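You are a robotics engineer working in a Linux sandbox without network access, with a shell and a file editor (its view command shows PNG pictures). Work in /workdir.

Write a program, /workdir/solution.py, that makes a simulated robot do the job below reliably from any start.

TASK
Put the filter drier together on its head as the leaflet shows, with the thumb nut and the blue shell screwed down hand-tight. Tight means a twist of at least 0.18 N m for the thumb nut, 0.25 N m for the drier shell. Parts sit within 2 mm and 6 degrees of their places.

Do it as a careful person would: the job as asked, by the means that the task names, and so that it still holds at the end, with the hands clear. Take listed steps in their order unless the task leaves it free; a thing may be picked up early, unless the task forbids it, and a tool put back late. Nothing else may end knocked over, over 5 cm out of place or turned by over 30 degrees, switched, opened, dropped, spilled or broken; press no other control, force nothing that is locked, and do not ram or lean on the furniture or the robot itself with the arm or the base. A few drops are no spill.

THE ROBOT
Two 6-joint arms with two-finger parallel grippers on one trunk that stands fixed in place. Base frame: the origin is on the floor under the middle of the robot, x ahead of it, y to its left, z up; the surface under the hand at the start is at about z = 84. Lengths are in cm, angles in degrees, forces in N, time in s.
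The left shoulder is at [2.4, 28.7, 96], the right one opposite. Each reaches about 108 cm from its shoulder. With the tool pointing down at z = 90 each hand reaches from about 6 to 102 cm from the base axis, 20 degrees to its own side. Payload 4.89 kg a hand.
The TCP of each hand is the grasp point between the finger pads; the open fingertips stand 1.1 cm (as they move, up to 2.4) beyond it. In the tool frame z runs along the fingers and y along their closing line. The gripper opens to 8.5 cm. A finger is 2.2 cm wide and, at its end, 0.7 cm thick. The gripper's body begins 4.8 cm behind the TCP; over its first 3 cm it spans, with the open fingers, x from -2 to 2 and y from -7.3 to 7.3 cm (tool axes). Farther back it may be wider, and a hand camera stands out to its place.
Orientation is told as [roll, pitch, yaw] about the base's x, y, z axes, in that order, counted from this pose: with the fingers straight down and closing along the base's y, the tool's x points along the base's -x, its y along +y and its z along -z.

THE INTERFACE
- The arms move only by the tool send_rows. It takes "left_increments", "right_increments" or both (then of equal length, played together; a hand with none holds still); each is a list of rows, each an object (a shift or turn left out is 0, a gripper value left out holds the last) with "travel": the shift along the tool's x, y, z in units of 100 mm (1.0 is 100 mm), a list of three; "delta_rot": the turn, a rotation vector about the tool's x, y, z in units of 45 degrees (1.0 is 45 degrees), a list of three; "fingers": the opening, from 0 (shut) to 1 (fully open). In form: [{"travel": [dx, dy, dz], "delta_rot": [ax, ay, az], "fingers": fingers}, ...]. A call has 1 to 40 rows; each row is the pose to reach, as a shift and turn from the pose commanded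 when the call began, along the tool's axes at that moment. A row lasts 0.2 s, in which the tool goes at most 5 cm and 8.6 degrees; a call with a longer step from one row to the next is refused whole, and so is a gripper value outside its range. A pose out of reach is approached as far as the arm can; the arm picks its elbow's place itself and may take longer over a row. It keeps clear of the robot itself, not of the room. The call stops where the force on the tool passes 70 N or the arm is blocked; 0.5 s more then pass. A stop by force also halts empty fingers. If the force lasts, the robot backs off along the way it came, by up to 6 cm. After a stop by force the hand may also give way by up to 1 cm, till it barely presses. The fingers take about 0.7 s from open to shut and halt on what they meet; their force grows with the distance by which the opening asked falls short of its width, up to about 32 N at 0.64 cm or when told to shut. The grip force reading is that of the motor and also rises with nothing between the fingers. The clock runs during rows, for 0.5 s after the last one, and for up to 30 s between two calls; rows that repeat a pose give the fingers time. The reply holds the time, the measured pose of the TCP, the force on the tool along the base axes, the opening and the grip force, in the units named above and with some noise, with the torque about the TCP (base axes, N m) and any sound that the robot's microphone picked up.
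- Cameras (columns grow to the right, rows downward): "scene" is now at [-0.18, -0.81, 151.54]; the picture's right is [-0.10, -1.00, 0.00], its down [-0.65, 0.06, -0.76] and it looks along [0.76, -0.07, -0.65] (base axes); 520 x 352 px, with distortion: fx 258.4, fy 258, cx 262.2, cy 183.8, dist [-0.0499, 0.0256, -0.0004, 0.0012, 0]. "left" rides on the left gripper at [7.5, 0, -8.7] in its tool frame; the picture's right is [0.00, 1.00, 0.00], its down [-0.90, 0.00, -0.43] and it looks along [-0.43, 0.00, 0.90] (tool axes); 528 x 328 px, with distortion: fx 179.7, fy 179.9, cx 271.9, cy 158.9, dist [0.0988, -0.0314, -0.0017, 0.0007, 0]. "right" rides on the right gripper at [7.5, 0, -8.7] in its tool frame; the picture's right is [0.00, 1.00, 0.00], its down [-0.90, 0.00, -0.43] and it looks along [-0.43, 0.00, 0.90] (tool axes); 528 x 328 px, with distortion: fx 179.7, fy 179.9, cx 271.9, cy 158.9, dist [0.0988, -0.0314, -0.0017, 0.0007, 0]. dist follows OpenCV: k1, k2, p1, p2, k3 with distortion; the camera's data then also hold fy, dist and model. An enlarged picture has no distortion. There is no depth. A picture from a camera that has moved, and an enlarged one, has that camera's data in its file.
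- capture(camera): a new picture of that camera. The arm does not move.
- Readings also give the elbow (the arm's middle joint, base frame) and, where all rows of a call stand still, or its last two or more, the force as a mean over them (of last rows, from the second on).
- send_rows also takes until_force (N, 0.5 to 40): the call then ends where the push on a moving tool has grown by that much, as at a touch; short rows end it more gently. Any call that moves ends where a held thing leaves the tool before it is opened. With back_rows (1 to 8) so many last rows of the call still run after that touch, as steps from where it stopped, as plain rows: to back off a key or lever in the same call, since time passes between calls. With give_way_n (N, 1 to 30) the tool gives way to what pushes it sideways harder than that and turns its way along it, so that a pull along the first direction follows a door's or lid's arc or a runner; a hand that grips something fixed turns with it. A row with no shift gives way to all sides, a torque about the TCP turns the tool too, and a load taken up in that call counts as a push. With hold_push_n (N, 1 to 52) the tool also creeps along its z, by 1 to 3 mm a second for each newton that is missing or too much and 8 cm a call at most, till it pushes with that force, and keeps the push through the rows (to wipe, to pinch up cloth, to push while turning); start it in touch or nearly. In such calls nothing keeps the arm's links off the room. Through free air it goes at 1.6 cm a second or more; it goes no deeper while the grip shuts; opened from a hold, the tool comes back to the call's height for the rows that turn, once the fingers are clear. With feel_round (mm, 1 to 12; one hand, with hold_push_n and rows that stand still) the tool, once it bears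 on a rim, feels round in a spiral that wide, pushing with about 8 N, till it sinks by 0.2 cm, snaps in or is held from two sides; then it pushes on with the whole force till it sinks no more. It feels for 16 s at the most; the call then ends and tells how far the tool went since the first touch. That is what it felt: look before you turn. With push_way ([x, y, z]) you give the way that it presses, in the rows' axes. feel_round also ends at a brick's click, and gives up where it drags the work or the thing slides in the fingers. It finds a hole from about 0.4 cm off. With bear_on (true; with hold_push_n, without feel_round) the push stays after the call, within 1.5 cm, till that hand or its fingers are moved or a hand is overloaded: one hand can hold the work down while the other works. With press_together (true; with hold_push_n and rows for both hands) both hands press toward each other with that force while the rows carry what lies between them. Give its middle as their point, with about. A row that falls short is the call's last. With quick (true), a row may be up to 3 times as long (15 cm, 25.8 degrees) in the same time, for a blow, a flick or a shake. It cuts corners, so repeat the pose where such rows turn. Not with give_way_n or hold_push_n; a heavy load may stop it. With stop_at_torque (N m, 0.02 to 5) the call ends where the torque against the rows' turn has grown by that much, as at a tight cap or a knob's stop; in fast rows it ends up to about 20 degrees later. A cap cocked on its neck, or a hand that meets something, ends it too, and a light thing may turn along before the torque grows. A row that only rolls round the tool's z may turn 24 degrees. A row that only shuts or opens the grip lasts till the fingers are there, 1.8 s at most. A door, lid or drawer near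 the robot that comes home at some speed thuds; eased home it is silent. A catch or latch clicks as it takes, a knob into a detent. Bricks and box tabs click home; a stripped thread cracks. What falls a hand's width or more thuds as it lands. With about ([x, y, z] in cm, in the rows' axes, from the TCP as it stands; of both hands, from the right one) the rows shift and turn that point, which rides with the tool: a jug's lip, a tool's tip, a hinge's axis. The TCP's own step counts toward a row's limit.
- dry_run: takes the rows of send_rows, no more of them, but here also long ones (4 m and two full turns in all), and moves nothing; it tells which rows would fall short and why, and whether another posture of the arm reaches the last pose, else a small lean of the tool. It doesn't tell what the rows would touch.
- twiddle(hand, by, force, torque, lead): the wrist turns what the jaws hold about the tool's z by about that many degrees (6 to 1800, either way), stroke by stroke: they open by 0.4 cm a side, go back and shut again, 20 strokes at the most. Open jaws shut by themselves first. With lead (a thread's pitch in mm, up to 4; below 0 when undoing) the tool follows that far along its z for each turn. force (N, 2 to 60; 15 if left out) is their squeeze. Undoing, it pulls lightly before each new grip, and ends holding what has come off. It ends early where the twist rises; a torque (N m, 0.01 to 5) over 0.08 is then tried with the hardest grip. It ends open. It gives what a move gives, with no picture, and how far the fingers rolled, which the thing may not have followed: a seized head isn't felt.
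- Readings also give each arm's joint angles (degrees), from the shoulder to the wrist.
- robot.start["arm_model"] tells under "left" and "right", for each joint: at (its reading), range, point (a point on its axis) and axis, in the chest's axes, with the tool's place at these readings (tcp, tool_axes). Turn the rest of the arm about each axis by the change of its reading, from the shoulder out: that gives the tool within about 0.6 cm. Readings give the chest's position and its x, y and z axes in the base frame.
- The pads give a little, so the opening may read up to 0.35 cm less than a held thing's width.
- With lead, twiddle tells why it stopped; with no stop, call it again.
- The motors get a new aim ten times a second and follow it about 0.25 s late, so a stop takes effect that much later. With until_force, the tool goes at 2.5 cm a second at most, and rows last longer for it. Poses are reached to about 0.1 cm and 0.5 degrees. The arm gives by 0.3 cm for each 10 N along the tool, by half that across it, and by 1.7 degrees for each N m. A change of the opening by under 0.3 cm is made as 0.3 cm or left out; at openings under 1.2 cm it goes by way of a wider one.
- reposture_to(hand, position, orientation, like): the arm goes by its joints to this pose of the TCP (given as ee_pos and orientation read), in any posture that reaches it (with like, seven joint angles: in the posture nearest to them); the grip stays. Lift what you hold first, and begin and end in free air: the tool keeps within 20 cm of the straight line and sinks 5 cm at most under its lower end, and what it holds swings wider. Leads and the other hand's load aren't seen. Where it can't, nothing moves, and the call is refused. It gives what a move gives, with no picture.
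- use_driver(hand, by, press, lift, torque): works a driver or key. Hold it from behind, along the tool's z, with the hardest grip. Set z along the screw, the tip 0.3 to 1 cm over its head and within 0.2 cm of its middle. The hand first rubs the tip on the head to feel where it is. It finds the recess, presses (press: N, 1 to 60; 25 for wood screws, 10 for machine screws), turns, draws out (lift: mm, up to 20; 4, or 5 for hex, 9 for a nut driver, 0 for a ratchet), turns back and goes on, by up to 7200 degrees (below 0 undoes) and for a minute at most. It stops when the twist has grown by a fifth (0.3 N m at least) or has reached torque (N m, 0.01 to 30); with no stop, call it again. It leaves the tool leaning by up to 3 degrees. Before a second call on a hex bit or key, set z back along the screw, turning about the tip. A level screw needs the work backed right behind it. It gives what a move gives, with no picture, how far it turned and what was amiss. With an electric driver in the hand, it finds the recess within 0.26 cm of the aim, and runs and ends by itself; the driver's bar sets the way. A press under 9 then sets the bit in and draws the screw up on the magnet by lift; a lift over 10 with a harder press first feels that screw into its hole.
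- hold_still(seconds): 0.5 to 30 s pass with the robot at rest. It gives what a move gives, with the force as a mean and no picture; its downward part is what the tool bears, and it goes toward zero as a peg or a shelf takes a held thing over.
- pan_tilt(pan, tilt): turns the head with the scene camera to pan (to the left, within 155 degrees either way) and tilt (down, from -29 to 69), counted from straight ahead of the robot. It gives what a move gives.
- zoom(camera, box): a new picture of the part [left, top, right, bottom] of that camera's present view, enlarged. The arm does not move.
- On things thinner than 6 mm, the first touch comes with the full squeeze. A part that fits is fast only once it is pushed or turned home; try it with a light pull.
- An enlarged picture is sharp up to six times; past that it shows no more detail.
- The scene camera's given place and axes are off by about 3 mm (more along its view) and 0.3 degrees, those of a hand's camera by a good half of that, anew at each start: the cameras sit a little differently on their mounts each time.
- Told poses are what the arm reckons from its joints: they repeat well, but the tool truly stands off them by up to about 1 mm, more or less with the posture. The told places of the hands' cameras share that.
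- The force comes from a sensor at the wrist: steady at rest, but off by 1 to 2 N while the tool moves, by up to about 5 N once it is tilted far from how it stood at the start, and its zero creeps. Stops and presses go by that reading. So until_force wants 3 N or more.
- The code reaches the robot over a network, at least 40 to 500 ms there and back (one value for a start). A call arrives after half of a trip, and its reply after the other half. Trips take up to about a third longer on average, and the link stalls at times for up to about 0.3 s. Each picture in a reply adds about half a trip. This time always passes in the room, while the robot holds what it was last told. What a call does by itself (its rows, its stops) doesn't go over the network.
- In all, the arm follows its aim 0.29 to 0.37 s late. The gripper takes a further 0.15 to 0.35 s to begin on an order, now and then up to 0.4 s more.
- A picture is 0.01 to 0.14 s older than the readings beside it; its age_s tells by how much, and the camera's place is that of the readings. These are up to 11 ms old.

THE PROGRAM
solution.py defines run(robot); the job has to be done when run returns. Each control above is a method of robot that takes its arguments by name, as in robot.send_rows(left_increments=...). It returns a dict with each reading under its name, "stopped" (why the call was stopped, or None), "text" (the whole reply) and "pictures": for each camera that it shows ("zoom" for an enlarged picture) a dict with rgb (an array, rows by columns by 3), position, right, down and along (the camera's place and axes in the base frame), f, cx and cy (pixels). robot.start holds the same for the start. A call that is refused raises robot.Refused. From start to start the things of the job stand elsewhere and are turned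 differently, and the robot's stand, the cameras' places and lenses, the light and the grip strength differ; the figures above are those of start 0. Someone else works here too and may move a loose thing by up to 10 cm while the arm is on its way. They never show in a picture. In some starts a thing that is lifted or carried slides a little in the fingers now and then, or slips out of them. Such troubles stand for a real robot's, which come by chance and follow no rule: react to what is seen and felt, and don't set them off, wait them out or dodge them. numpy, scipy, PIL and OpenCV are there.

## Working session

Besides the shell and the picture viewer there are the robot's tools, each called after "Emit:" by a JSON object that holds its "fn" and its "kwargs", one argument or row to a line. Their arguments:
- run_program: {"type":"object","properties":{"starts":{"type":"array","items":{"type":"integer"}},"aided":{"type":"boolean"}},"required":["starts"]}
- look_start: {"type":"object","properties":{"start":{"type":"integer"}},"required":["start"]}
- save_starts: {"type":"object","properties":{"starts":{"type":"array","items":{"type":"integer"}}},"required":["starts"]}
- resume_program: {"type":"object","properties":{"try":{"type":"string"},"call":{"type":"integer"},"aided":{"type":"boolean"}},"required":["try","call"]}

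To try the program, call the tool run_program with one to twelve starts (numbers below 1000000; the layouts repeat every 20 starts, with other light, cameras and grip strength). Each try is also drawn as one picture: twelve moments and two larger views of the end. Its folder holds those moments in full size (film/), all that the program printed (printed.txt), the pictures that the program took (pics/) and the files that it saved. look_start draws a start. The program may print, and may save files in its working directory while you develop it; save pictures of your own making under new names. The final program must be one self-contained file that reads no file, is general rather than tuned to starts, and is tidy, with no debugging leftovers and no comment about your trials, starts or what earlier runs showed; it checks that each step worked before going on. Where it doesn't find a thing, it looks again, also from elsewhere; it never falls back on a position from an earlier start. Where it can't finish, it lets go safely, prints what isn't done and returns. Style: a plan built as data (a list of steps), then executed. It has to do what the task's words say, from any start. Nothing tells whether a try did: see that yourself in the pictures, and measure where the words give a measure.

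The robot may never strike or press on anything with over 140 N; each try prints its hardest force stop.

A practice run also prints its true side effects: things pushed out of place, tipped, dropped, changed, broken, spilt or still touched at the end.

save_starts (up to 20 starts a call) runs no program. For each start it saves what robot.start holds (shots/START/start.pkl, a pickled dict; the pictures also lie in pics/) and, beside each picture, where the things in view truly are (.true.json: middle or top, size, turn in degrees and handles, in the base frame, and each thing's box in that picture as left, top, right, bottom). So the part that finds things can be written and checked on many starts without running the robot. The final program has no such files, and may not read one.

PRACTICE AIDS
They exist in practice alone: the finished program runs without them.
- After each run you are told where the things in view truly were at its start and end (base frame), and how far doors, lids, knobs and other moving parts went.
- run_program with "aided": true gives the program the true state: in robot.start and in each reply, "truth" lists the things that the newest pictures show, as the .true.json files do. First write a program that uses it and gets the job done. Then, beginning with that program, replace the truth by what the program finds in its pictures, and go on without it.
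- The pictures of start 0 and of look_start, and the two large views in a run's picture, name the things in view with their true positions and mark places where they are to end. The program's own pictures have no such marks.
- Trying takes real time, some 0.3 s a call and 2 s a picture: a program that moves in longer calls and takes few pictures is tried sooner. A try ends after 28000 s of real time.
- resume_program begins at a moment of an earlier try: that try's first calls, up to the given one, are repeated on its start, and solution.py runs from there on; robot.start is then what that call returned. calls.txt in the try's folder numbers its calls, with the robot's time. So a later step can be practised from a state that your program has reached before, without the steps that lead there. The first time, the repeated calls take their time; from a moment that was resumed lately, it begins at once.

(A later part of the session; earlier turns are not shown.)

```bash
cd /workdir && cat src/a_base.py src/b_view.py src/c_arm.py
```

```text
"""Assembles the filter drier on its head, in the leaflet's order.

Sealing ring, strainer, desiccant core, thumb nut, shell; nut and shell are screwed down
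hand-tight. Things are found by fitting their known shapes to camera pictures. Grasps and
paths are chosen against a simple model of the arms and the bench. Units: cm, degrees, N.
"""
import re
from copy import copy
from dataclasses import dataclass
from functools import lru_cache, partial
from itertools import product
from operator import attrgetter

import cv2
import numpy as np
from scipy.optimize import least_squares
from scipy.spatial import cKDTree
from scipy.spatial.transform import Rotation
from scipy.stats import qmc

# ---------------------------------------------------------------- the kit

BENCH = 84.0
PLATE_TOP, PLATE_HALF = BENCH + 0.8, (5.0, 6.0)
SHOULDER_TOP, SHOULDER_RADIUS = BENCH + 3.6, 3.3
BOSS_TOP, BOSS_RADIUS = BENCH + 5.0, 2.4
PORT_CIRCLE, PORT_RADIUS = 1.407, 0.28       # the six holes in the boss
ROD_TOP, ROD_RADIUS = BENCH + 13.9, 0.4
STAND_TOP, STAND_HALF = BENCH + 0.3, 3.6    # the stand that the ring lies on
RAIL_TOP, RAIL_SIDES = BENCH + 1.5, (0.9, 1.5)


@dataclass(frozen=True)
class Part:
    name: str
    radius: float
    height: float
    bore: float = 0.0       # radius of its hole
    width: float = 0.0      # opening of the jaws that hold it
    rest: float = 0.0       # height of its middle once it is put on the head
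    home: float = 0.0       # height of its middle when it is fitted
    pitch: float = 0.0      # of its thread, mm
    tight: float = 0.0      # least twist that counts as tight, N m

    def depth(self, axis):
        """How far it reaches down under its middle."""
        return self.radius * np.hypot(axis[0], axis[1]) + self.height / 2 * abs(axis[2])


RING = Part("sealing ring", 2.89, 0.4, 2.5, 0.62, BENCH + 3.8, BENCH + 3.8)
STRAINER = Part("strainer", 2.115, 1.2, 0.48, 4.27, BENCH + 5.6, BENCH + 5.6)
CORE = Part("desiccant core", 2.08, 6.0, 0.465, 4.15, BENCH + 9.2, BENCH + 9.2)
NUT = Part("thumb nut", 1.275, 1.3, 0.405, 2.58, BENCH + 13.6, BENCH + 12.85, 1.25, 0.18)
SHELL = Part("drier shell", 2.875, 10.9, 2.45, 5.76, BENCH + 10.0, BENCH + 9.45, 2.0, 0.25)
PARTS = (RING, STRAINER, CORE, NUT, SHELL)
HEAD = Part("head", 7.0, 0.0)       # these two stay put; their axis is the level way they face
STAND = Part("ring stand", 5.0, 0.0)
PORT = Part("hole in the boss", PORT_RADIUS, 0.0)
RING_CORD = 0.2
SHELL_WALL, SHELL_COLLAR, SHELL_DOME = 2.79, 2.0, 0.6
NUT_HUB_RADIUS, NUT_HUB_HEIGHT = 0.86, 0.4  # under its knurled wheel
ONE_WAY_UP = (NUT, SHELL)


class Setback(Exception):
    """A step went wrong in a way that another attempt may put right."""


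# ---------------------------------------------------------------- geometry

UP = np.array([0.0, 0.0, 1.0])
FINGERS_DOWN = np.diag([-1.0, 1.0, -1.0])
norm = np.linalg.norm


def unit(v):
    return v / np.maximum(norm(v, axis=-1, keepdims=True), 1e-9)


def turn(axis, degrees):
    return Rotation.from_rotvec(unit(np.asarray(axis, float)) * degrees, degrees=True).as_matrix()


def rotation_vector(matrix):
    return Rotation.from_matrix(matrix).as_rotvec(degrees=True)


def angle_between(a, b):
    return np.degrees(np.arccos(np.clip(a @ b, -1, 1)))


def heading(degrees):
    a = np.radians(degrees)
    return np.stack([np.cos(a), np.sin(a), np.zeros_like(a)], -1)


def bearing(v):
    return np.degrees(np.arctan2(v[1], v[0]))


def at_height(point, z):
    return np.array([point[0], point[1], z], float)


def across(axis):
    """Two unit vectors square to the axis and to each other."""
    u = unit(np.cross(axis, UP if abs(axis[2]) < 0.7 else [0.0, 1.0, 0.0]))
    return u, np.cross(axis, u)


def spokes(axis, count):
    """Unit vectors spread evenly round the axis."""
    u, v = across(axis)
    a = np.arange(count)[:, None] * 2 * np.pi / count
    return np.cos(a) * u + np.sin(a) * v


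def swing(a, b):
    """The shortest turn that takes direction a to direction b."""
    pivot = np.cross(a, b)
    return turn(pivot if norm(pivot) > 1e-6 else across(a)[0], angle_between(a, b))


def tool_axes(yaw, tilt=0.0):
    """Tool pointing down, then tilted about its closing line (positive lifts the camera)."""
    return turn(UP, yaw) @ turn([0, 1, 0], tilt) @ FINGERS_DOWN


@dataclass
class Pose:
    p: np.ndarray
    R: np.ndarray

    def point(self, local):
        return self.p + np.asarray(local) @ self.R.T

    def shifted(self, shift):
        return Pose(self.p + shift, self.R)

    def backed(self, distance):
        return self.shifted(-distance * self.R[:, 2])

    def blend(self, other, share):
        spin = Rotation.from_rotvec(share * rotation_vector(self.R.T @ other.R), degrees=True)
        return Pose(self.p + share * (other.p - self.p), self.R @ spin.as_matrix())


@dataclass
class Spot:
    """Where a part is. For a part with one way up, the axis runs from its foot to its top."""
    part: Part
    centre: np.ndarray
    axis: np.ndarray
    score: float = 0.0

    @property
    def lying(self):
        return abs(self.axis[2]) < 0.6

    def into(self, pose):
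        return Spot(self.part, (self.centre - pose.p) @ pose.R, self.axis @ pose.R, self.score)

    def out_of(self, pose):
        return Spot(self.part, pose.point(self.centre), pose.R @ self.axis, self.score)

    def flipped(self):
        return Spot(self.part, self.centre, -self.axis, self.score)

    def resembles(self, other, within):
        return (self.part is other.part and norm(self.centre - other.centre) < within
                and abs(self.axis @ other.axis) > 0.97)

    def drums(self):
        """The cylinders (centre, axis, radius, height) that make up its bulk."""
        if self.part is not HEAD:
            return [] if self.part in (RING, STAND) else [(self.centre, self.axis, self.part.radius, self.part.height)]
        return [(at_height(self.centre, (foot + top) / 2), UP, radius, top - foot) for radius, foot, top in (
            (SHOULDER_RADIUS, PLATE_TOP, SHOULDER_TOP), (BOSS_RADIUS, SHOULDER_TOP, BOSS_TOP),
            (ROD_RADIUS, BOSS_TOP, ROD_TOP))]

    def surface(self, spacing=0.5):
        points, yaw = [drum(*shape, spacing) for shape in self.drums()], bearing(self.axis)
        if self.part is RING:
            points += [self.centre + RING.radius * spokes(self.axis, int(18 / spacing))]
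        elif self.part is HEAD:
            points += [slab(at_height(self.centre, PLATE_TOP + 0.3), yaw, PLATE_HALF),
                       drum(at_height(self.centre, BENCH + 2.2), heading(yaw + 90), 1.1, 12.6)]
        elif self.part is STAND:
            points += [slab(at_height(self.centre, RAIL_TOP), yaw, (STAND_HALF + 0.3, RAIL_SIDES[1])),
                       slab(at_height(self.centre, STAND_TOP), yaw, (STAND_HALF, STAND_HALF))]
        return np.vstack(points)

    def spheres(self):
        """Its bulk as spheres (x, y, z, radius)."""
        points = [drum(centre, axis, max(radius - 0.4, 0), height - 0.8, 0.7)
                  for centre, axis, radius, height in self.drums()]
        return np.insert(np.vstack(points + [np.zeros((0, 3))]), 3, 0.5, axis=1)


def drum(centre, axis, radius, height, spacing=0.5):
    """Points over the surface of a cylinder."""
    def count(length):
        return int(np.ceil(length / spacing)) + 1
    levels = np.linspace(-height / 2, height / 2, count(height))
    circles = [(radius, level) for level in levels]
    circles += product(np.linspace(0, radius, count(radius))[:-1], levels[[0, -1]])
    return np.vstack([centre + level * axis + r * spokes(axis, count(2 * np.pi * r))
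                      for r, level in circles])


def slab(centre, yaw, half, spacing=0.5):
    """Points over a level rectangle."""
    x, y = (np.linspace(-h, h, int(2 * h / spacing) + 2) for h in half)
    return centre + np.array([(a, b, 0.0) for a, b in product(x, y)]) @ turn(UP, yaw).T


# ---------------------------------------------------------------- pictures

class View:
    """A picture with its camera."""

    def __init__(self, picture):
        self.place = np.array(picture["position"], float)
        self.axes = np.array([picture["right"], picture["down"], picture["along"]], float).T
        self.focal = np.array([picture["f"], picture.get("fy") or picture["f"]])
        self.middle = np.array([picture["cx"], picture["cy"]])
        self.dist = picture.get("dist")
        self.rgb = np.asarray(picture["rgb"], np.float32)

    @property
    def size(self):
        return np.array(self.rgb.shape[1::-1])

    def remounted(self, mount):
        """The same picture, its camera shifted and turned along and about its own axes."""
        view = copy(self)
        view.place = self.place + self.axes @ mount[:3]
        view.axes = self.axes @ Rotation.from_rotvec(mount[3:], degrees=True).as_matrix()
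        return view

    def project(self, points):
        local = (points - self.place) @ self.axes
        xy = local[..., :2] / np.maximum(local[..., 2:], 1e-3)
        if self.dist is not None:
            k1, k2, p1, p2, k3 = self.dist
            x, y = xy[..., 0], xy[..., 1]
            r2 = np.minimum(x * x + y * y, 3.0)
            gain = 1 + r2 * (k1 + r2 * (k2 + r2 * k3))
            xy = np.stack([x * gain + 2 * p1 * x * y + p2 * (r2 + 2 * x * x),
                           y * gain + 2 * p2 * x * y + p1 * (r2 + 2 * y * y)], -1)
        return self.middle + self.focal * xy

    def scale(self, point):
        """Pixels to the centimetre at a point."""
        return self.focal[0] / max((point - self.place) @ self.axes[:, 2], 1e-3)

    def shows(self, pixels, border=1):
        return np.all((pixels >= border) & (pixels < self.size - 1 - border), -1)

    def paste(self, other):
        """Draws in an enlarged picture that was taken from the same place."""
        gain = self.focal / other.focal
        cv2.warpAffine(other.rgb, np.c_[np.diag(gain), self.middle - gain * other.middle], tuple(self.size),
                       self.rgb, borderMode=cv2.BORDER_TRANSPARENT)

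    def silhouettes(self, spots):
        """A mask of where the picture shows things at the spots."""
        mask = np.zeros(self.rgb.shape[:2], np.uint8)
        for spot in spots:
            cv2.fillConvexPoly(mask, cv2.convexHull(self.project(spot.surface()).astype(np.int32)), 1)
        return mask

    @staticmethod
    def sample(pixels, image):
        flat = np.asarray(pixels, np.float32).reshape(-1, 2)
        rows = np.pad(flat, ((0, -len(flat) % 256), (0, 0))).reshape(-1, 256, 2)
        values = cv2.remap(image, rows, None, cv2.INTER_LINEAR, borderMode=cv2.BORDER_REPLICATE)
        return values.reshape(-1, *image.shape[2:])[:len(flat)].reshape(pixels.shape[:-1] + image.shape[2:])


def stitched(tiles):
    """One picture from enlarged ones that were all taken from the same place."""
    view = copy(tiles[len(tiles) // 2])
    low = np.min([-tile.middle / tile.focal for tile in tiles], 0)
    high = np.max([(tile.size - tile.middle) / tile.focal for tile in tiles], 0)
    view.middle = -low * view.focal
    view.rgb = np.zeros((*((high - low) * view.focal).astype(int)[::-1], 3), np.float32)
    for tile in tiles:
        view.paste(tile)
    return view


class Camera:
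    """The head's camera, or the one on an arm's gripper."""

    def __init__(self, robot, arm=None):
        self.robot, self.arm = robot, arm
        self.name = arm.side if arm else "scene"
        self.mount = np.zeros(6)
        self.last = View(robot.start["pictures"][self.name])
        if arm:
            self.seat = Pose((self.last.place - arm.pose.p) @ arm.pose.R, arm.pose.R.T @ self.last.axes)

    def capture(self):
        self.last = View(self.robot.capture(camera=self.name)["pictures"][self.name])
        return self.last.remounted(self.mount)

    def _enlarge(self, low, high):
        box = [int(round(value)) for value in (*low, *high)]
        return View(self.robot.zoom(camera=self.name, box=box)["pictures"]["zoom"]).remounted(self.mount)

    def _bounds(self, points):
        if self.arm:
            self.last.place, self.last.axes = self.arm.pose.point(self.seat.p), self.arm.pose.R @ self.seat.R
        pixels = self.last.project(points)
        pixels = pixels[self.last.shows(pixels)]
        if not len(pixels):
            raise Setback(f"the place to look at lies outside the {self.name} camera's view")
        return pixels.min(0), pixels.max(0)

    def close_up(self, spot, margin):
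        """An enlarged picture of a part and what lies within `margin` of it."""
        part, size = spot.part, self.last.size
        low, high = self._bounds(drum(spot.centre, spot.axis, part.radius + margin, part.height + margin, 1.0))
        half = np.clip(np.max((high - low) / size), 1 / 6, 1) * size / 2
        middle = np.clip((low + high) / 2, half, size - half)
        return self._enlarge(middle - half, middle + half)

    def panorama(self, points, scale=12.0):
        """A picture of all the points, with about `scale` pixels to the centimetre."""
        low, high = self._bounds(points)
        size = self.last.size
        span = size / np.clip(scale / self.last.scale(points.mean(0)), 1, 6)
        counts = np.ceil(np.maximum(high - low - span, 0) / (0.92 * span)).astype(int) + 1
        starts = [np.linspace(a, max(b - s, a), n) for a, b, s, n in zip(low, high, span, counts)]
        corners = np.minimum(list(product(*starts)), size - span)
        return stitched([self._enlarge(corner, corner + span) for corner in corners])


# ---------------------------------------------------------------- the arms

FULL_OPENING = 8.5
PALM = 4.8                                  # behind the TCP
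CAMERA_PLACE = np.array([7.5, 0.0, -8.7])   # in the tool's frame


def fingertip(opening):
    """How far the fingertips stand beyond the TCP; the linkage carries them on an arc."""
    return np.sqrt(5.75 ** 2 - (opening / 2 - 0.55) ** 2) - 3.3


def beads(start, end, radius):
    """A rod as a string of spheres (x, y, z, radius)."""
    count = int(norm(np.subtract(end, start)) / (0.9 * radius)) + 2
    return np.c_[np.linspace(start, end, count), np.full(count, radius)]


@lru_cache
def finger_spheres(opening):
    tip, y = fingertip(opening), opening / 2
    rods = [beads([x, s * (y + 0.4), tip - 0.4], [x, s * (y + 0.4), tip - 3.5], 0.4)
            for s, x in product((-1, 1), (-0.7, 0, 0.7))]
    rods += [beads([x, s * (y + 0.7), tip - 1.7], [x, s * (y + 1.0), tip - 3.7], 0.55)
             for s, x in product((-1, 1), (-0.55, 0.55))]
    return np.vstack(rods)


@lru_cache
def gripper_spheres(opening):
    """Linkage, body, camera and connector, without the fingertips."""
    tip, y = fingertip(opening), opening / 2
    rods = [beads([0, 0, -11.5], [0, 0, -20], 4.2), beads([4.5, 0, -12], [7.8, 0, -10], 1.0),
            beads([7.9, 0, -9.4], [8.2, 0, -10.1], 1.8), beads([-5, 0, -9], [-5, 0, -11], 2.2),
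            beads([0, -2, -6.9], [0, 2, -6.9], 2.1), beads([0, -2, -9], [0, 2, -9], 2.9)]
    for s, x in product((-1, 1), (-1, 1)):
        knuckle = [0.6 * x, s * (y + 2.3), tip - 5.1]
        elbow = [0.6 * x, s * (5.4 + 0.25 * y), tip - 9.3 - 0.2 * y]
        rods += [beads([0.6 * x, s * (y + 0.9), tip - 4.3], knuckle, 0.8), beads(knuckle, elbow, 0.85),
                 beads([1.2 * x, s * (y + 0.8), tip - 4.5], [1.2 * x, s * 1.3, -7.6], 0.8)]
    return np.vstack(rods)


def hand_spheres(opening):
    return np.vstack([finger_spheres(opening), gripper_spheres(opening)])


def placed(pose, spheres):
    return np.c_[pose.point(spheres[:, :3]), spheres[:, 3]]


class Linkage:
    """Kinematics of one arm, elbow up. The left arm is the right one's mirror image."""
    JOINTS = [0, 1, 3, 4, 5, 6]

    def __init__(self, start, side):
        model = start["arm_model"][side]
        point, axis = np.array(model["point"]), np.array(model["axis"])
        self.mirror = np.array([1.0, -1.0 if side == "left" else 1.0, 1.0])
        self.base = (np.array(start["chest position"]) + point[0]) * self.mirror
        self.upper = norm(np.cross(point[3] - point[1], axis[1]))
        self.fore = norm(np.cross(point[4] - point[3], axis[1]))
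        self.offset = abs((point[5] - point[0]) @ axis[1])
        self.wrist = abs((point[6] - point[5]) @ axis[5])
        self.tool = abs((np.array(model["tcp"]) - point[5]) @ axis[6])
        self.low, self.high = np.array(model["range"])[self.JOINTS].T
        self.low[[2, 4]] = 10, 15           # keep off the stretched elbow and the straight wrist
        self.high[4] = 165

    def _mirrored(self, pose):
        return Pose(pose.p * self.mirror, pose.R * np.outer(self.mirror, self.mirror))

    def chain(self, q):
        """The tool's pose and the links as spheres."""
        pitch = q[1] + q[2] - q[3]
        out, side = heading(q[0]), heading(q[0] + 90)

        def link(angle, length):
            return length * (np.sin(np.radians(angle)) * out + np.cos(np.radians(angle)) * UP)
        elbow = self.base + link(q[1], self.upper)
        first = elbow + link(q[1] + q[2], self.fore)
        second = first + self.offset * side
        ahead = link(pitch + 90, 1.0)
        third = second + self.wrist * ahead
        R = (Rotation.from_euler("ZYX", [q[0], pitch, 90 - q[4]], degrees=True).as_matrix()
             @ turn(UP, -q[5]) @ FINGERS_DOWN)
        spheres = np.vstack([beads(elbow, first, 4.8), beads(first - 1.5 * side, second, 5.0),
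                             beads(second - 2.5 * ahead, third, 4.8),
                             beads(third - 2.5 * R[:, 2], third + 3 * R[:, 2], 4.8)])
        spheres[:, :3] *= self.mirror
        return self._mirrored(Pose(third + self.tool * R[:, 2], R)), spheres

    def solve(self, pose, margin=4.0):
        """Joint angles for a pose, or None where it is out of reach."""
        pose = self._mirrored(pose)
        x, y, z = pose.p - self.tool * pose.R[:, 2] - self.base
        if np.hypot(x, y) < self.offset + 10:
            return None
        swivel = bearing([x, y]) - np.degrees(np.arcsin(self.offset / np.hypot(x, y)))
        M = turn(UP, -swivel) @ pose.R @ FINGERS_DOWN
        pitch, lean, roll = np.degrees([np.arctan2(M[0, 2], M[2, 2]), np.arcsin(np.clip(-M[1, 2], -1, 1)),
                                        np.arctan2(M[1, 0], M[1, 1])])
        reach = np.sqrt(x * x + y * y - self.offset ** 2) - self.wrist * np.cos(np.radians(pitch))
        rise = z + self.wrist * np.sin(np.radians(pitch))
        cosine = (reach ** 2 + rise ** 2 - self.upper ** 2 - self.fore ** 2) / (2 * self.upper * self.fore)
        if abs(cosine) > 1:
            return None
        bend = np.arccos(cosine)
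        shoulder = np.degrees(np.arctan2(reach, rise) - np.arctan2(self.fore * np.sin(bend),
                                                                   self.upper + self.fore * cosine))
        q = np.array([swivel, shoulder, np.degrees(bend), shoulder + np.degrees(bend) - pitch, 90 - lean, -roll])
        return q if np.all((q > self.low + margin) & (q < self.high - margin)) else None

    def strain(self, q):
        """Zero in a comfortable posture, growing toward the ends of the joints' ranges."""
        room = np.minimum(q - self.low, self.high - q)
        return float(np.sum(np.clip(1 - room / 25, 0, 1) ** 2))


class Arm:
    """One arm with its gripper: keeps the readings and turns poses into rows."""
    MAX_ROWS = 40

    def __init__(self, robot, side):
        self.robot, self.side = robot, side
        self.linkage = Linkage(robot.start, side)
        self.held = None                    # the part in the jaws, in the tool's frame
        self._read(robot.start)
        self.aim = self.pose                # what the arm was last told

    def _read(self, reply):
        def get(name):
            return np.array(reply[f"{self.side}_{name}"], float)
        axes = Rotation.from_euler("xyz", get("orientation"), degrees=True).as_matrix() @ FINGERS_DOWN
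        self.pose = Pose(get("ee_pos"), axes)
        self.joints = get("joint angles")[Linkage.JOINTS]
        self.opening = float(get("opening"))
        self.force, self.moment = get("wrist_force"), get("moment")
        self.reply = reply
        return reply["stopped"]

    def _send(self, rows, **options):
        return self._read(self.robot.send_rows(**{f"{self.side}_increments": rows}, **options))

    def play(self, poses, **options):
        """Goes through the poses, one to a row. Returns why it was stopped, or None."""
        while poses:
            start, rows = self.aim, []
            for pose in poses[:self.MAX_ROWS]:
                spin = rotation_vector(start.R.T @ pose.R)
                if norm(spin) > 150:
                    break
                rows.append({"travel": list((pose.p - start.p) @ start.R / 10), "delta_rot": list(spin / 45)})
            self.aim, poses = poses[len(rows) - 1], poses[len(rows):]
            stopped = self._send(rows, **options)
            if stopped or options.keys() & {"hold_push_n", "give_way_n"} or norm(self.aim.p - self.pose.p) > 1.0:
                straight = norm(rotation_vector(self.aim.R.T @ self.pose.R)) < 1.0
                self.aim = Pose(self.pose.p, self.aim.R if straight else self.pose.R)
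                return stopped
        return None

    def line(self, goal, step=1.5, **options):
        """A straight move of `step` cm to a row."""
        spin = norm(rotation_vector(self.aim.R.T @ goal.R))
        count = int(max(norm(goal.p - self.aim.p) / step, spin / 5)) + 1
        poses = [self.aim.blend(goal, k / count) for k in range(1, count + 1)]
        return self.play(poses + [goal], **options)

    def settle(self, goal, point=(0.0, 0.0, 0.0)):
        """Brings a point of the tool as near to where the goal puts it as the arm can be told."""
        self.line(goal, 1.0)
        for _ in range(2):
            miss = goal.point(point) - self.pose.point(point)
            if norm(miss) < 0.04 or norm(miss) > 0.6:
                break
            self.line(self.aim.shifted(miss))

    def grip(self, opening):
        self._send([{"fingers": float(np.clip(opening / FULL_OPENING, 0, 1))}])

    def holds(self, part):
        return abs(self.opening - part.width) < (0.3 if part is RING else 0.35)

    def rest(self, seconds=0.5):
        self._read(self.robot.hold_still(seconds=seconds))

    def twiddle(self, torque, **options):
        """Turns what stands between the jaws. Returns the twist that ended it, or 0."""
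        stopped = self._read(self.robot.twiddle(hand=self.side, torque=torque, **options)) or ""
        self.aim = self.pose
        if "torque asked for" in stopped:
            return torque
        if told := re.search(r"([\d.]+) N m", stopped):
            return float(told[1])
        if stopped:
            raise Setback(f"the turning was stopped: {stopped}")
        return 0.0
```

```bash
cd /workdir && cat src/d1_outline.py src/d2_fit.py src/d3_find.py
```

```text
# ---------------------------------------------------------------- outlines
# An outline is a set of curves (..., curve, point, xyz) with weights, as seen from `eye`.
# `t` runs along each curve from -1 to 1; the first four curves border on the background.
# The last curve of a part with one way up is the circle that only its foot has.
# Centres and axes may be whole arrays of guesses.

COARSE, FINE = (np.linspace(-1, 1, 2 * count + 1)[1::2] for count in (11, 41))
PORTS = PORT_CIRCLE * heading(np.arange(30, 390, 60))


def dot(a, b):
    return np.sum(a * b, -1, keepdims=True)


def drum_outline(part, centre, axis, eye, t):
    along = dot(eye - centre, axis)
    radial = eye - centre - along * axis
    u = unit(radial)
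    frame = np.stack([u, np.cross(axis, u), axis], -2)
    edge = np.arccos(part.radius / np.maximum(norm(radial, axis=-1, keepdims=True), part.radius))
    near, half = np.where(along > 0, 1.0, -1.0), part.height / 2
    facing, sided = abs(along) > half + 0.3, edge > 0.1
    low, high = NUT_HUB_HEIGHT * (part is NUT) - half, half - SHELL_DOME * (part is SHELL)

    def wall(level):
        return np.where((part is SHELL) & (level > SHELL_COLLAR - half), SHELL_WALL, part.radius), level
    front, back = (wall(np.clip(side * half, low, high)) for side in (near, -near))
    flank, foot = wall(low + (high - low) * (t + 1) / 2), facing & (near < 0)
    curves = [(*front, np.pi + (np.pi - edge) * t, facing), (*back, edge * t, 0.7), (*flank, edge, sided),
              (*flank, -edge, sided), (*front, edge * t, 1.0)]
    if part is not SHELL:
        curves.append((part.bore, near * half, np.pi * t, 2.0 * facing))
    if part in ONE_WAY_UP:
        curves.append((NUT_HUB_RADIUS if part is NUT else part.bore, -half, np.pi * t, foot))
    shape = along.shape[:-1] + t.shape
    radius, level, angle, weight = (np.stack([np.broadcast_to(value, shape) for value in values], -2)
                                    for values in zip(*curves))
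    local = np.stack([radius * np.cos(angle), radius * np.sin(angle), level], -1)
    return centre[..., None, None, :] + local @ frame[..., None, :, :], weight


def ring_outline(centre, axis, eye, t):
    centre, axis = centre[..., None, None, :], axis[..., None, None, :]
    u = unit(np.cross(axis, eye - centre + [0.01, 0, 0]))
    v = np.cross(axis, u)
    angle = np.pi * (t + np.array([[0], [2]]))[..., None] / 2
    cord = centre + (RING.radius - RING_CORD) * (np.cos(angle) * u + np.sin(angle) * v)
    side = RING_CORD * unit(np.cross(np.cos(angle) * v - np.sin(angle) * u, eye - cord))
    return np.concatenate([cord + side, cord - side], -3), 1.0


def fixture_outline(part, centre, axis, t):
    def circle(radius, z, middle=np.zeros(3)):
        return middle + (z - BENCH) * UP + radius * heading(180 * t)

    def lines(x, y, z):
        return [np.c_[x * t, np.full_like(t, side), np.full_like(t, z - BENCH)] for side in (-y, y)]

    def rectangle(x, y, z):
        return lines(x, y, z) + [line[:, [1, 0, 2]] for line in lines(y, x, z)]

    if part is PORT:
        curves = [circle(PORT_RADIUS, BOSS_TOP)]
    elif part is HEAD:
        curves = rectangle(*PLATE_HALF, PLATE_TOP) + [circle(PORT_RADIUS, BOSS_TOP, port) for port in PORTS]
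        curves += [circle(BOSS_RADIUS, BOSS_TOP - 0.1), circle(SHOULDER_RADIUS, SHOULDER_TOP - 0.15)]
    else:
        curves = rectangle(STAND_HALF, STAND_HALF, STAND_TOP)
        curves += [line for y in RAIL_SIDES for line in lines(STAND_HALF, y, RAIL_TOP)]
    frame = np.stack([axis, np.cross(UP, axis), np.broadcast_to(UP, axis.shape)], -2)
    return centre[..., None, None, :] + np.array(curves) @ frame[..., None, :, :], 1.0


def outline(part, centre, axis, eye, t):
    centre, axis = np.broadcast_arrays(centre, axis)
    if part in PARTS:
        return ring_outline(centre, axis, eye, t) if part is RING else drum_outline(part, centre, axis, eye, t)
    return fixture_outline(part, centre, axis, t)


# ---------------------------------------------------------------- fitting outlines to pictures

CHANNELS = np.array([[1 / 3, 1 / 3, 1 / 3], [2.5, -2.5, 0], [0.5, 0.5, -1]], np.float32)
FAINT_EDGE = 0.12       # a step in log colour that counts half
score_of = attrgetter("score")


def blurred(image, sigma):
    return cv2.GaussianBlur(image, (0, 0), max(sigma, 0.3)).reshape(image.shape)


def colour_key(logs, part):
    """From 0 to 1 for each pixel, how plainly it has the thing's colour."""
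    red, green, blue = np.moveaxis(logs, -1, 0)
    if part is RING:
        key = (green - np.maximum(red, blue) - 0.08) / 0.35
    elif part is STAND:
        key = np.minimum(0.6 - abs(red - blue), np.median(green) - green) / 0.3
    else:
        key = (blue - red - 0.25) / 0.4
    return np.clip(key, 0, 1)


class Sight:
    """A picture, searched for one thing. `blockers` are spheres that stand in the way."""

    def __init__(self, view, part, blockers=()):
        self.view, self.part, self.blockers = view, part, np.reshape(blockers, (-1, 4))
        logs = np.log(view.rgb + 12)
        self.key = colour_key(logs, part)
        self.image = 0.5 * self.key[..., None] if part is RING else logs @ CHANNELS.T
        self.fields = {}

    def field(self, sigma):
        """For each pixel: the edge's doubled angle, as cosine and sine times its strength, and the strength."""
        sigma = 2 ** (round(2 * np.log2(max(sigma, 1.0))) / 2)
        if sigma not in self.fields:
            gy, gx = np.gradient(blurred(self.image, sigma) * np.float32(2.5 * sigma), axis=(0, 1))
            self.fields[sigma] = np.concatenate([dot(gx, gx) - dot(gy, gy), 2 * dot(gx, gy),
                                                 dot(gx, gx) + dot(gy, gy)], -1)
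        return self.fields[sigma]

    def trace(self, centre, axis, t=FINE):
        """Points of the outline, their pixels, the normals there and the weights."""
        curves, weight = outline(self.part, centre, axis, self.view.place, t)
        pixels = self.view.project(curves)
        tangent = np.gradient(pixels, axis=-2)
        weight = weight * norm(tangent, axis=-1)
        normals = unit(tangent)[..., ::-1] * [1, -1]
        lead = curves.shape[:-3]
        return (curves.reshape(*lead, -1, 3), pixels.reshape(*lead, -1, 2), normals.reshape(*lead, -1, 2),
                weight.reshape(*lead, -1))

    def unblocked(self, points):
        rays, offsets = points - self.view.place, self.blockers[:, :3] - self.view.place
        depth = unit(rays) @ offsets.T
        inside = self.blockers[:, 3] ** 2 - np.sum(offsets ** 2, -1) + depth ** 2
        entry = depth - np.sqrt(abs(inside))
        return ~np.any((inside > 0) & (entry > 3) & (entry < norm(rays, axis=-1)[:, None]), -1)

    def response(self, pixels, normals, sigma):
        """How well the edges at the pixels lie square to the normals, and how strong they are."""
        field = self.view.sample(pixels, self.field(sigma))
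        x, y = normals[..., 0], normals[..., 1]
        return field[..., 0] * (x * x - y * y) + field[..., 1] * 2 * x * y, field[..., 2]

    def match(self, centre, axis, blur):
        """From 0 to 1, how much of the outline lies within about `blur` cm of a fitting edge."""
        single = centre.ndim == 1
        points, pixels, normals, weight = self.trace(centre, axis, FINE if single else COARSE)
        aligned, strength = self.response(pixels, normals, blur * self.view.scale(points.reshape(-1, 3).mean(0)))
        seen = self.view.shows(pixels) & (self.unblocked(points) if single else True)
        total = np.maximum(np.sum(weight * seen, -1), 0.6 * np.sum(weight, -1)) + 1e-6
        return np.sum(weight * seen * aligned / (strength + FAINT_EDGE ** 2), -1) / total

    def cover(self, centre, axis):
        """From 0 to 1, how much more of the thing's colour lies inside the outline than around it."""
        _, pixels, _, weight = self.trace(centre, axis, COARSE)
        pixels, weight = pixels[..., :4 * len(COARSE), :], weight[..., :4 * len(COARSE)]
        middle = pixels.mean(-2, keepdims=True)
        step = sum(np.sign(1 - size) * self.view.sample(middle + size * (pixels - middle), self.key)
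                   for size in (0.8, 0.92, 1.08, 1.2)) / 2
        return np.maximum(np.sum(weight * step * self.view.shows(pixels), -1) / (np.sum(weight, -1) + 1e-6), 0)

    def nearest_edges(self, spot, reach):
        """For each point of the outline: its normal, the likeliest edge along it, a weight and the scale."""
        points, pixels, normals, weight = self.trace(spot.centre, spot.axis)
        scale = self.view.scale(points.mean(0))
        steps = np.linspace(-1, 1, 21) * max(reach * scale, 2.5)
        aligned = self.response(pixels[:, None] + steps[:, None] * normals[:, None], normals[:, None], steps[-1] / 8)[0]
        profile = np.sqrt(np.maximum(aligned, 0))
        before, middle, after = profile[:, :-2], profile[:, 1:-1], profile[:, 2:]
        merit = ((middle > before) & (middle >= after)) * middle / (middle + 2 * FAINT_EDGE)
        merit *= np.exp(-(steps[1:-1] / steps[-1]) ** 2)
        pick = np.arange(len(points)), merit.argmax(1)
        between = (after - before)[pick] / np.maximum(2 * (2 * middle - before - after)[pick], 1e-6)
        offset = steps[1:-1][pick[1]] + np.clip(between, -0.5, 0.5) * (steps[1] - steps[0])
        weight = np.sqrt(weight) * merit[pick] ** 2 * self.view.shows(pixels, 3) * self.unblocked(points)
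        return normals, pixels + offset[:, None] * normals, weight, np.full(len(points), steps[-1])

    def pixels(self, centre, axis):
        return self.trace(centre, axis)[1]


class Sights(list):
    """Several pictures of one thing, fitted together."""

    def match(self, centre, axis, blur):
        return np.mean([sight.match(centre, axis, blur) for sight in self], 0)

    def nearest_edges(self, spot, reach):
        return map(np.concatenate, zip(*(sight.nearest_edges(spot, reach) for sight in self)))

    def pixels(self, centre, axis):
        return np.concatenate([sight.pixels(centre, axis) for sight in self], -2)


def freedom(shift, spin=(0, 0, 0), axes=np.eye(3)):
    """How far a thing may be off a guess: cm along and degrees about the given axes."""
    spread = np.kron(np.eye(2), axes) * np.r_[shift, spin]
    return spread[:, np.r_[shift, spin] > 0]


def varied(spot, spread, amounts):
    change = amounts @ spread.T
    spin = Rotation.from_rotvec(change[..., 3:], degrees=True)
    return spot.centre + change[..., :3], spin.apply(spot.axis)


def fit(sight, guess, spread, reach=0.5, start=0.0):
    """Draws the guess's outline onto the edges within `reach` cm, moving it only as `spread` allows."""
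    count = spread.shape[1]
    amounts, probes = start + np.zeros(count), np.vstack([np.zeros(count), 0.01 * np.eye(count)])
    for span in np.geomspace(reach, 0.08, 7):
        centres, axes = varied(guess, spread, amounts + probes)
        normals, edges, weight, limit = sight.nearest_edges(Spot(guess.part, centres[0], axes[0]), span)
        misses = np.sum((sight.pixels(centres, axes) - edges) * normals, -1)
        miss, slope, step = misses[0], (misses[1:] - misses[0]).T / 0.01, np.zeros(count)
        for _ in range(6):
            trust = 0.1 * weight / (1 + (4 * (miss + slope @ step) / limit) ** 2)
            step = -np.linalg.solve(slope.T * trust @ slope + np.eye(count), slope.T @ (trust * miss) + amounts)
        amounts = amounts + step
    centre, axis = varied(guess, spread, amounts)
    return Spot(guess.part, centre, axis, sight.match(centre, axis, 0.05))


def best_guesses(rate, centres, axes, apart, count):
    """Indices of the few guesses that are rated best, no two of them alike."""
    scores = np.concatenate([rate(centres[k:k + 2000], axes[k:k + 2000])
                             for k in range(0, len(centres), 2000)] + [np.zeros(0)])
    best = []
    while len(best) < count and scores.max(initial=0) > 0:
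        k = scores.argmax()
        best.append(k)
        scores[(norm(centres - centres[k], axis=1) < apart) & (axes @ axes[k] > 0.9)] = 0
    return best


def locate(sight, guess, spread, tries=3000):
    """Searches all round a guess, then fits."""
    amounts = qmc.Halton(spread.shape[1], scramble=False).random(tries) * 4 - 2
    best = best_guesses(partial(sight.match, blur=0.15), *varied(guess, spread, amounts), 0.6, 3)
    return max((fit(sight, guess, spread, 0.45, start) for start in [0.0, *amounts[best]]), key=score_of)


# ---------------------------------------------------------------- finding things

def see_ports(view, head):
    """Which of the boss's holes a picture shows whole, and their pixels."""
    head = locate(Sight(view, HEAD), head, freedom((0.8, 0.8, 0.15), (0, 0, 2)))
    sight = Sight(view, PORT, beads(at_height(head.centre, BOSS_TOP), at_height(head.centre, ROD_TOP), 0.45))
    seen = {}
    for index, port in enumerate(PORTS @ turn(UP, bearing(head.axis)).T):
        spot = fit(sight, Spot(PORT, head.centre + port, head.axis), freedom((0.1, 0.1, 0)), 0.12)
        if spot.score > 0.8 and sight.unblocked(sight.trace(spot.centre, spot.axis)[0]).all():
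            seen[index] = view.project(spot.centre + (BOSS_TOP - BENCH) * UP)
    return seen


def solve_mount(views, head):
    """The correction of a hand camera's mount, and the head's middle, on which its pictures agree; or None."""
    sightings = [(view, seen) for view in views if len(seen := see_ports(view, head)) >= 3]
    if len(sightings) < 3:
        return None

    def misses(x):
        ports = at_height(head.centre[:2] + x[6:8], BOSS_TOP) + PORTS @ turn(UP, bearing(head.axis) + x[8]).T
        pixels = [(view.remounted(x[:6]).project(ports[list(seen)]) - list(seen.values())).ravel()
                  for view, seen in sightings]
        return np.concatenate(pixels + [x[:6] / 0.2])
    result = least_squares(misses, np.zeros(9), loss="soft_l1")
    return (result.x[:6], head.centre + np.r_[result.x[6:8], 0]) if np.median(abs(result.fun)) < 1.5 else None


def disc(radius):
    return cv2.getStructuringElement(cv2.MORPH_ELLIPSE, (2 * int(radius) + 1,) * 2)


class Changes:
    """Where a part can have got to: where the bench looks otherwise than before, or the `unseen` spots hid it."""

    def __init__(self, view, before, unseen, radius):
        old = copy(view)
        old.rgb = view.rgb.copy()
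        old.paste(before)
        ratio = np.log((blurred(view.rgb, 2.0) + 35) / (blurred(old.rgb, 2.0) + 35))
        changed = abs(ratio - np.median(ratio, (0, 1))).max(-1) > 0.15
        self.view = view
        self.mask = cv2.erode(cv2.dilate(changed.astype(np.uint8), disc(radius + 3)), disc(radius))
        self.mask |= view.silhouettes(unseen)

    def allow(self, points):
        pixels = self.view.project(points)
        return (self.view.sample(pixels, self.mask) > 0) | ~self.view.shows(pixels)


def leaning_axes(*tilts):
    return [turn(pivot, tilt) @ UP for pivot, tilt in product(heading(np.arange(0, 360, 20)), tilts)]


def resting_ways(part, fallen):
    """(height of the middle, axis) for the ways in which a thing rests as it is laid out, or after a fall."""
    if part in (HEAD, STAND):
        return [(BENCH, axis) for axis in heading(np.arange(-90, 90, 10))]
    if part is RING and not fallen:
        return [(RAIL_TOP + RING_CORD, UP)]
    if part is RING:
        return [(BENCH + RING.depth(axis), axis) for axis in [UP] + leaning_axes(18, 36, 54, 72, 90)]
    standing = [(BENCH + part.height / 2, axis) for axis in ([UP, -UP] if fallen and part in ONE_WAY_UP else [UP])]
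    lying = [(BENCH + part.radius, axis) for axis in heading(np.arange(0, 360 if part in ONE_WAY_UP else 180, 10))]
    if not fallen:
        return lying if part is SHELL else standing
    return standing + lying + [(BENCH + 1.08, axis) for axis in leaning_axes(44) if part is NUT]


def on_bench(spot, shift, spin=8):
    """The freedom of a thing that rests as the spot says."""
    return freedom((shift, shift, 0.03), (0, 0, spin * (abs(spot.axis[2]) < 0.9)))


def seat_freedom(part):
    return freedom((0.15, 0.15, 0.5), (7, 7, 0)) if part is RING else freedom((0.1, 0.1, 0.5), (0.7, 0.7, 0))


def search(sight, middle, half, changes=None):
    """Fits of a thing's outline at the most promising places within a rectangle of the bench.

    The thing is sought as it is laid out; given `changes`, as it may have fallen there.
    """
    view, part = sight.view, sight.part
    by_colour = part in (HEAD, STAND, SHELL)
    step = 0.8 if by_colour else 0.4

    def rate(centres, axes):
        inside = changes.allow(sight.trace(centres, axes, COARSE)[0]).mean(-1) ** 4 if changes else 1.0
        return inside * (sight.cover(centres, axes) if by_colour else sight.match(centres, axes, 0.2))
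    signs = cv2.blur(sight.key, (9, 9)) > 0.6 if by_colour else sight.field(2.0)[..., 2] > (2 * FAINT_EDGE) ** 2
    near = cv2.dilate(signs.astype(np.float32), np.ones((int(1.5 * part.radius * view.scale(middle)),) * 2))
    if part is RING:
        near = cv2.dilate(near, disc(view.scale(middle)))
    cells, centres, axes = slab(middle, 0, half, step), [], []
    for z, axis in resting_ways(part, fallen=changes is not None):
        places = cells + (z - BENCH) * UP
        places = places[changes.allow(places)] if changes else places
        pixels = view.project(places)
        centres.append(places[view.shows(pixels) & (view.sample(pixels, near) > 0.5)])
        axes.append(np.broadcast_to(axis, centres[-1].shape))
    centres, axes = np.vstack(centres), np.vstack(axes)
    found = []
    for k in best_guesses(rate, centres, axes, 2.5 * step, 8):
        guess = Spot(part, centres[k], axes[k])
        leaning = part is RING and guess.axis[2] < 1
        spread = freedom((0.3, 0.3, 0.5), (6, 6, 6)) if leaning else on_bench(guess, 0.7 * step, 5)
        spot = locate(sight, guess, spread, 400)
        if part in (STAND, SHELL):
            spot.score = np.sqrt(max(spot.score, 0) * sight.cover(spot.centre, spot.axis))
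        found.append(spot)
    return found


def find_resting(sights, near):
    """Finds a part within a few centimetres of a sighting, resting as that says or in any other of its ways."""
    ways = [(near.centre[2], near.axis)] + resting_ways(near.part, fallen=True)
    cells = slab(at_height(near.centre, 0), 0, (2.4, 2.4), 0.4)
    centres = np.vstack([cells + z * UP for z, _ in ways])
    axes = np.repeat([axis for _, axis in ways], len(cells), axis=0)
    guesses = [Spot(near.part, centres[k], axes[k])
               for k in best_guesses(partial(sights.match, blur=0.2), centres, axes, 1.0, 6)]
    return max((locate(sights, guess, on_bench(guess, 0.4, 6), 400) for guess in [near] + guesses), key=score_of)


def trace_ring(sights, near):
    """Finds the ring within a few centimetres of a point, lying any way at all."""
    maps = [cv2.distanceTransform((sight.key < 0.5).astype(np.uint8), cv2.DIST_L2, 5) / sight.view.scale(near)
            for sight in sights]

    def greenness(centres, axes):
        cords = ring_outline(centres, axes, sights[0].view.place, COARSE)[0].reshape(len(centres), -1, 3)
        return sum(np.mean(1 / (1 + (View.sample(sight.view.project(cords), distance) / 0.6) ** 2), -1)
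                   for sight, distance in zip(sights, maps))
    draws = qmc.Halton(5, scramble=False).random(80000)
    centres = near + 8 * (draws[:, :3] - 0.5)
    axes = heading(360 * draws[:, 3]) * np.sqrt(1 - draws[:, 4:] ** 2) + draws[:, 4:] * UP
    return max((locate(sights, Spot(RING, centres[k], axes[k]), freedom((0.4, 0.4, 0.4), (9, 9, 9)))
                for k in best_guesses(greenness, centres, axes, 1.0, 4)), key=score_of)


def foot_signs(sight, spot):
    """Above 0 where the near end is the foot: it has an inner circle, and the shell is darker within that."""
    spot = locate(sight, spot, freedom((0.4, 0.4, 0.1), (0, 0, 3 * spot.lying)))
    end, view = spot.centre - spot.axis * spot.part.height / 2, sight.view
    _, pixels, normals, _ = sight.trace(spot.centre, spot.axis)
    aligned, strength = sight.response(pixels[-len(FINE):], normals[-len(FINE):], 1.0)
    signs = np.mean(aligned / (strength + FAINT_EDGE ** 2))
    if spot.part is SHELL:
        rim, within = (view.sample(view.project(end + radius * spokes(spot.axis, 48)), view.rgb)[:, 2] + 5
                       for radius in (SHELL.bore + 0.2, SHELL.bore - 0.35))
        signs += np.median(np.log(rim / within)) - 0.9
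    else:
        signs = 2 * signs - 0.36
    return signs * np.clip(unit(end - view.place) @ spot.axis / 0.35, 0, 1)


def find_clutter(view, head, kit):
    """Points through all that may stand on the bench besides the spots of the kit."""
    logs = np.log(blurred(view.rgb, 0.7) + 12)
    scale, near = view.scale(head), view.project(slab(head, 0, (18, 24), 1.0))
    warm, light = logs[..., 0] - logs[..., 2], logs.mean(-1)
    dark = light < np.median(view.sample(near, light)) - 0.5
    wood = ~dark & (warm > 0.6 * np.median(view.sample(near, warm)))
    known = cv2.dilate(view.silhouettes(kit), disc(1.3 * scale)) > 0
    marked = (dark | (Sight(view, HEAD).field(1.0)[..., 2] > 0.1)) & ~known
    other = ~wood & ~known & (cv2.dilate(marked.astype(np.uint8), disc(3.5 * scale)) > 0)
    other = cv2.morphologyEx(other.astype(np.float32), cv2.MORPH_OPEN, disc(1))
    other = cv2.morphologyEx(other, cv2.MORPH_CLOSE, disc(2.5 * scale))

    cells = slab(head + [8, 0, 0], 0, (42, 66), 1.5)
    pixels = view.project(cells)
    bare = cv2.erode(wood.astype(np.float32), disc(1.5 * scale))
    top = cv2.convexHull(cells[view.shows(pixels) & (view.sample(pixels, bare) > 0.5), :2].astype(np.float32))
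    cells = cells[[cv2.pointPolygonTest(top, cell, False) >= 0 for cell in cells[:, :2].tolist()]]
    columns = cells[:, None] + np.arange(0.5, 31, 1.5)[:, None] * UP
    return columns[np.logical_and.accumulate(view.sample(view.project(columns), other) > 0.5, axis=1)]
```

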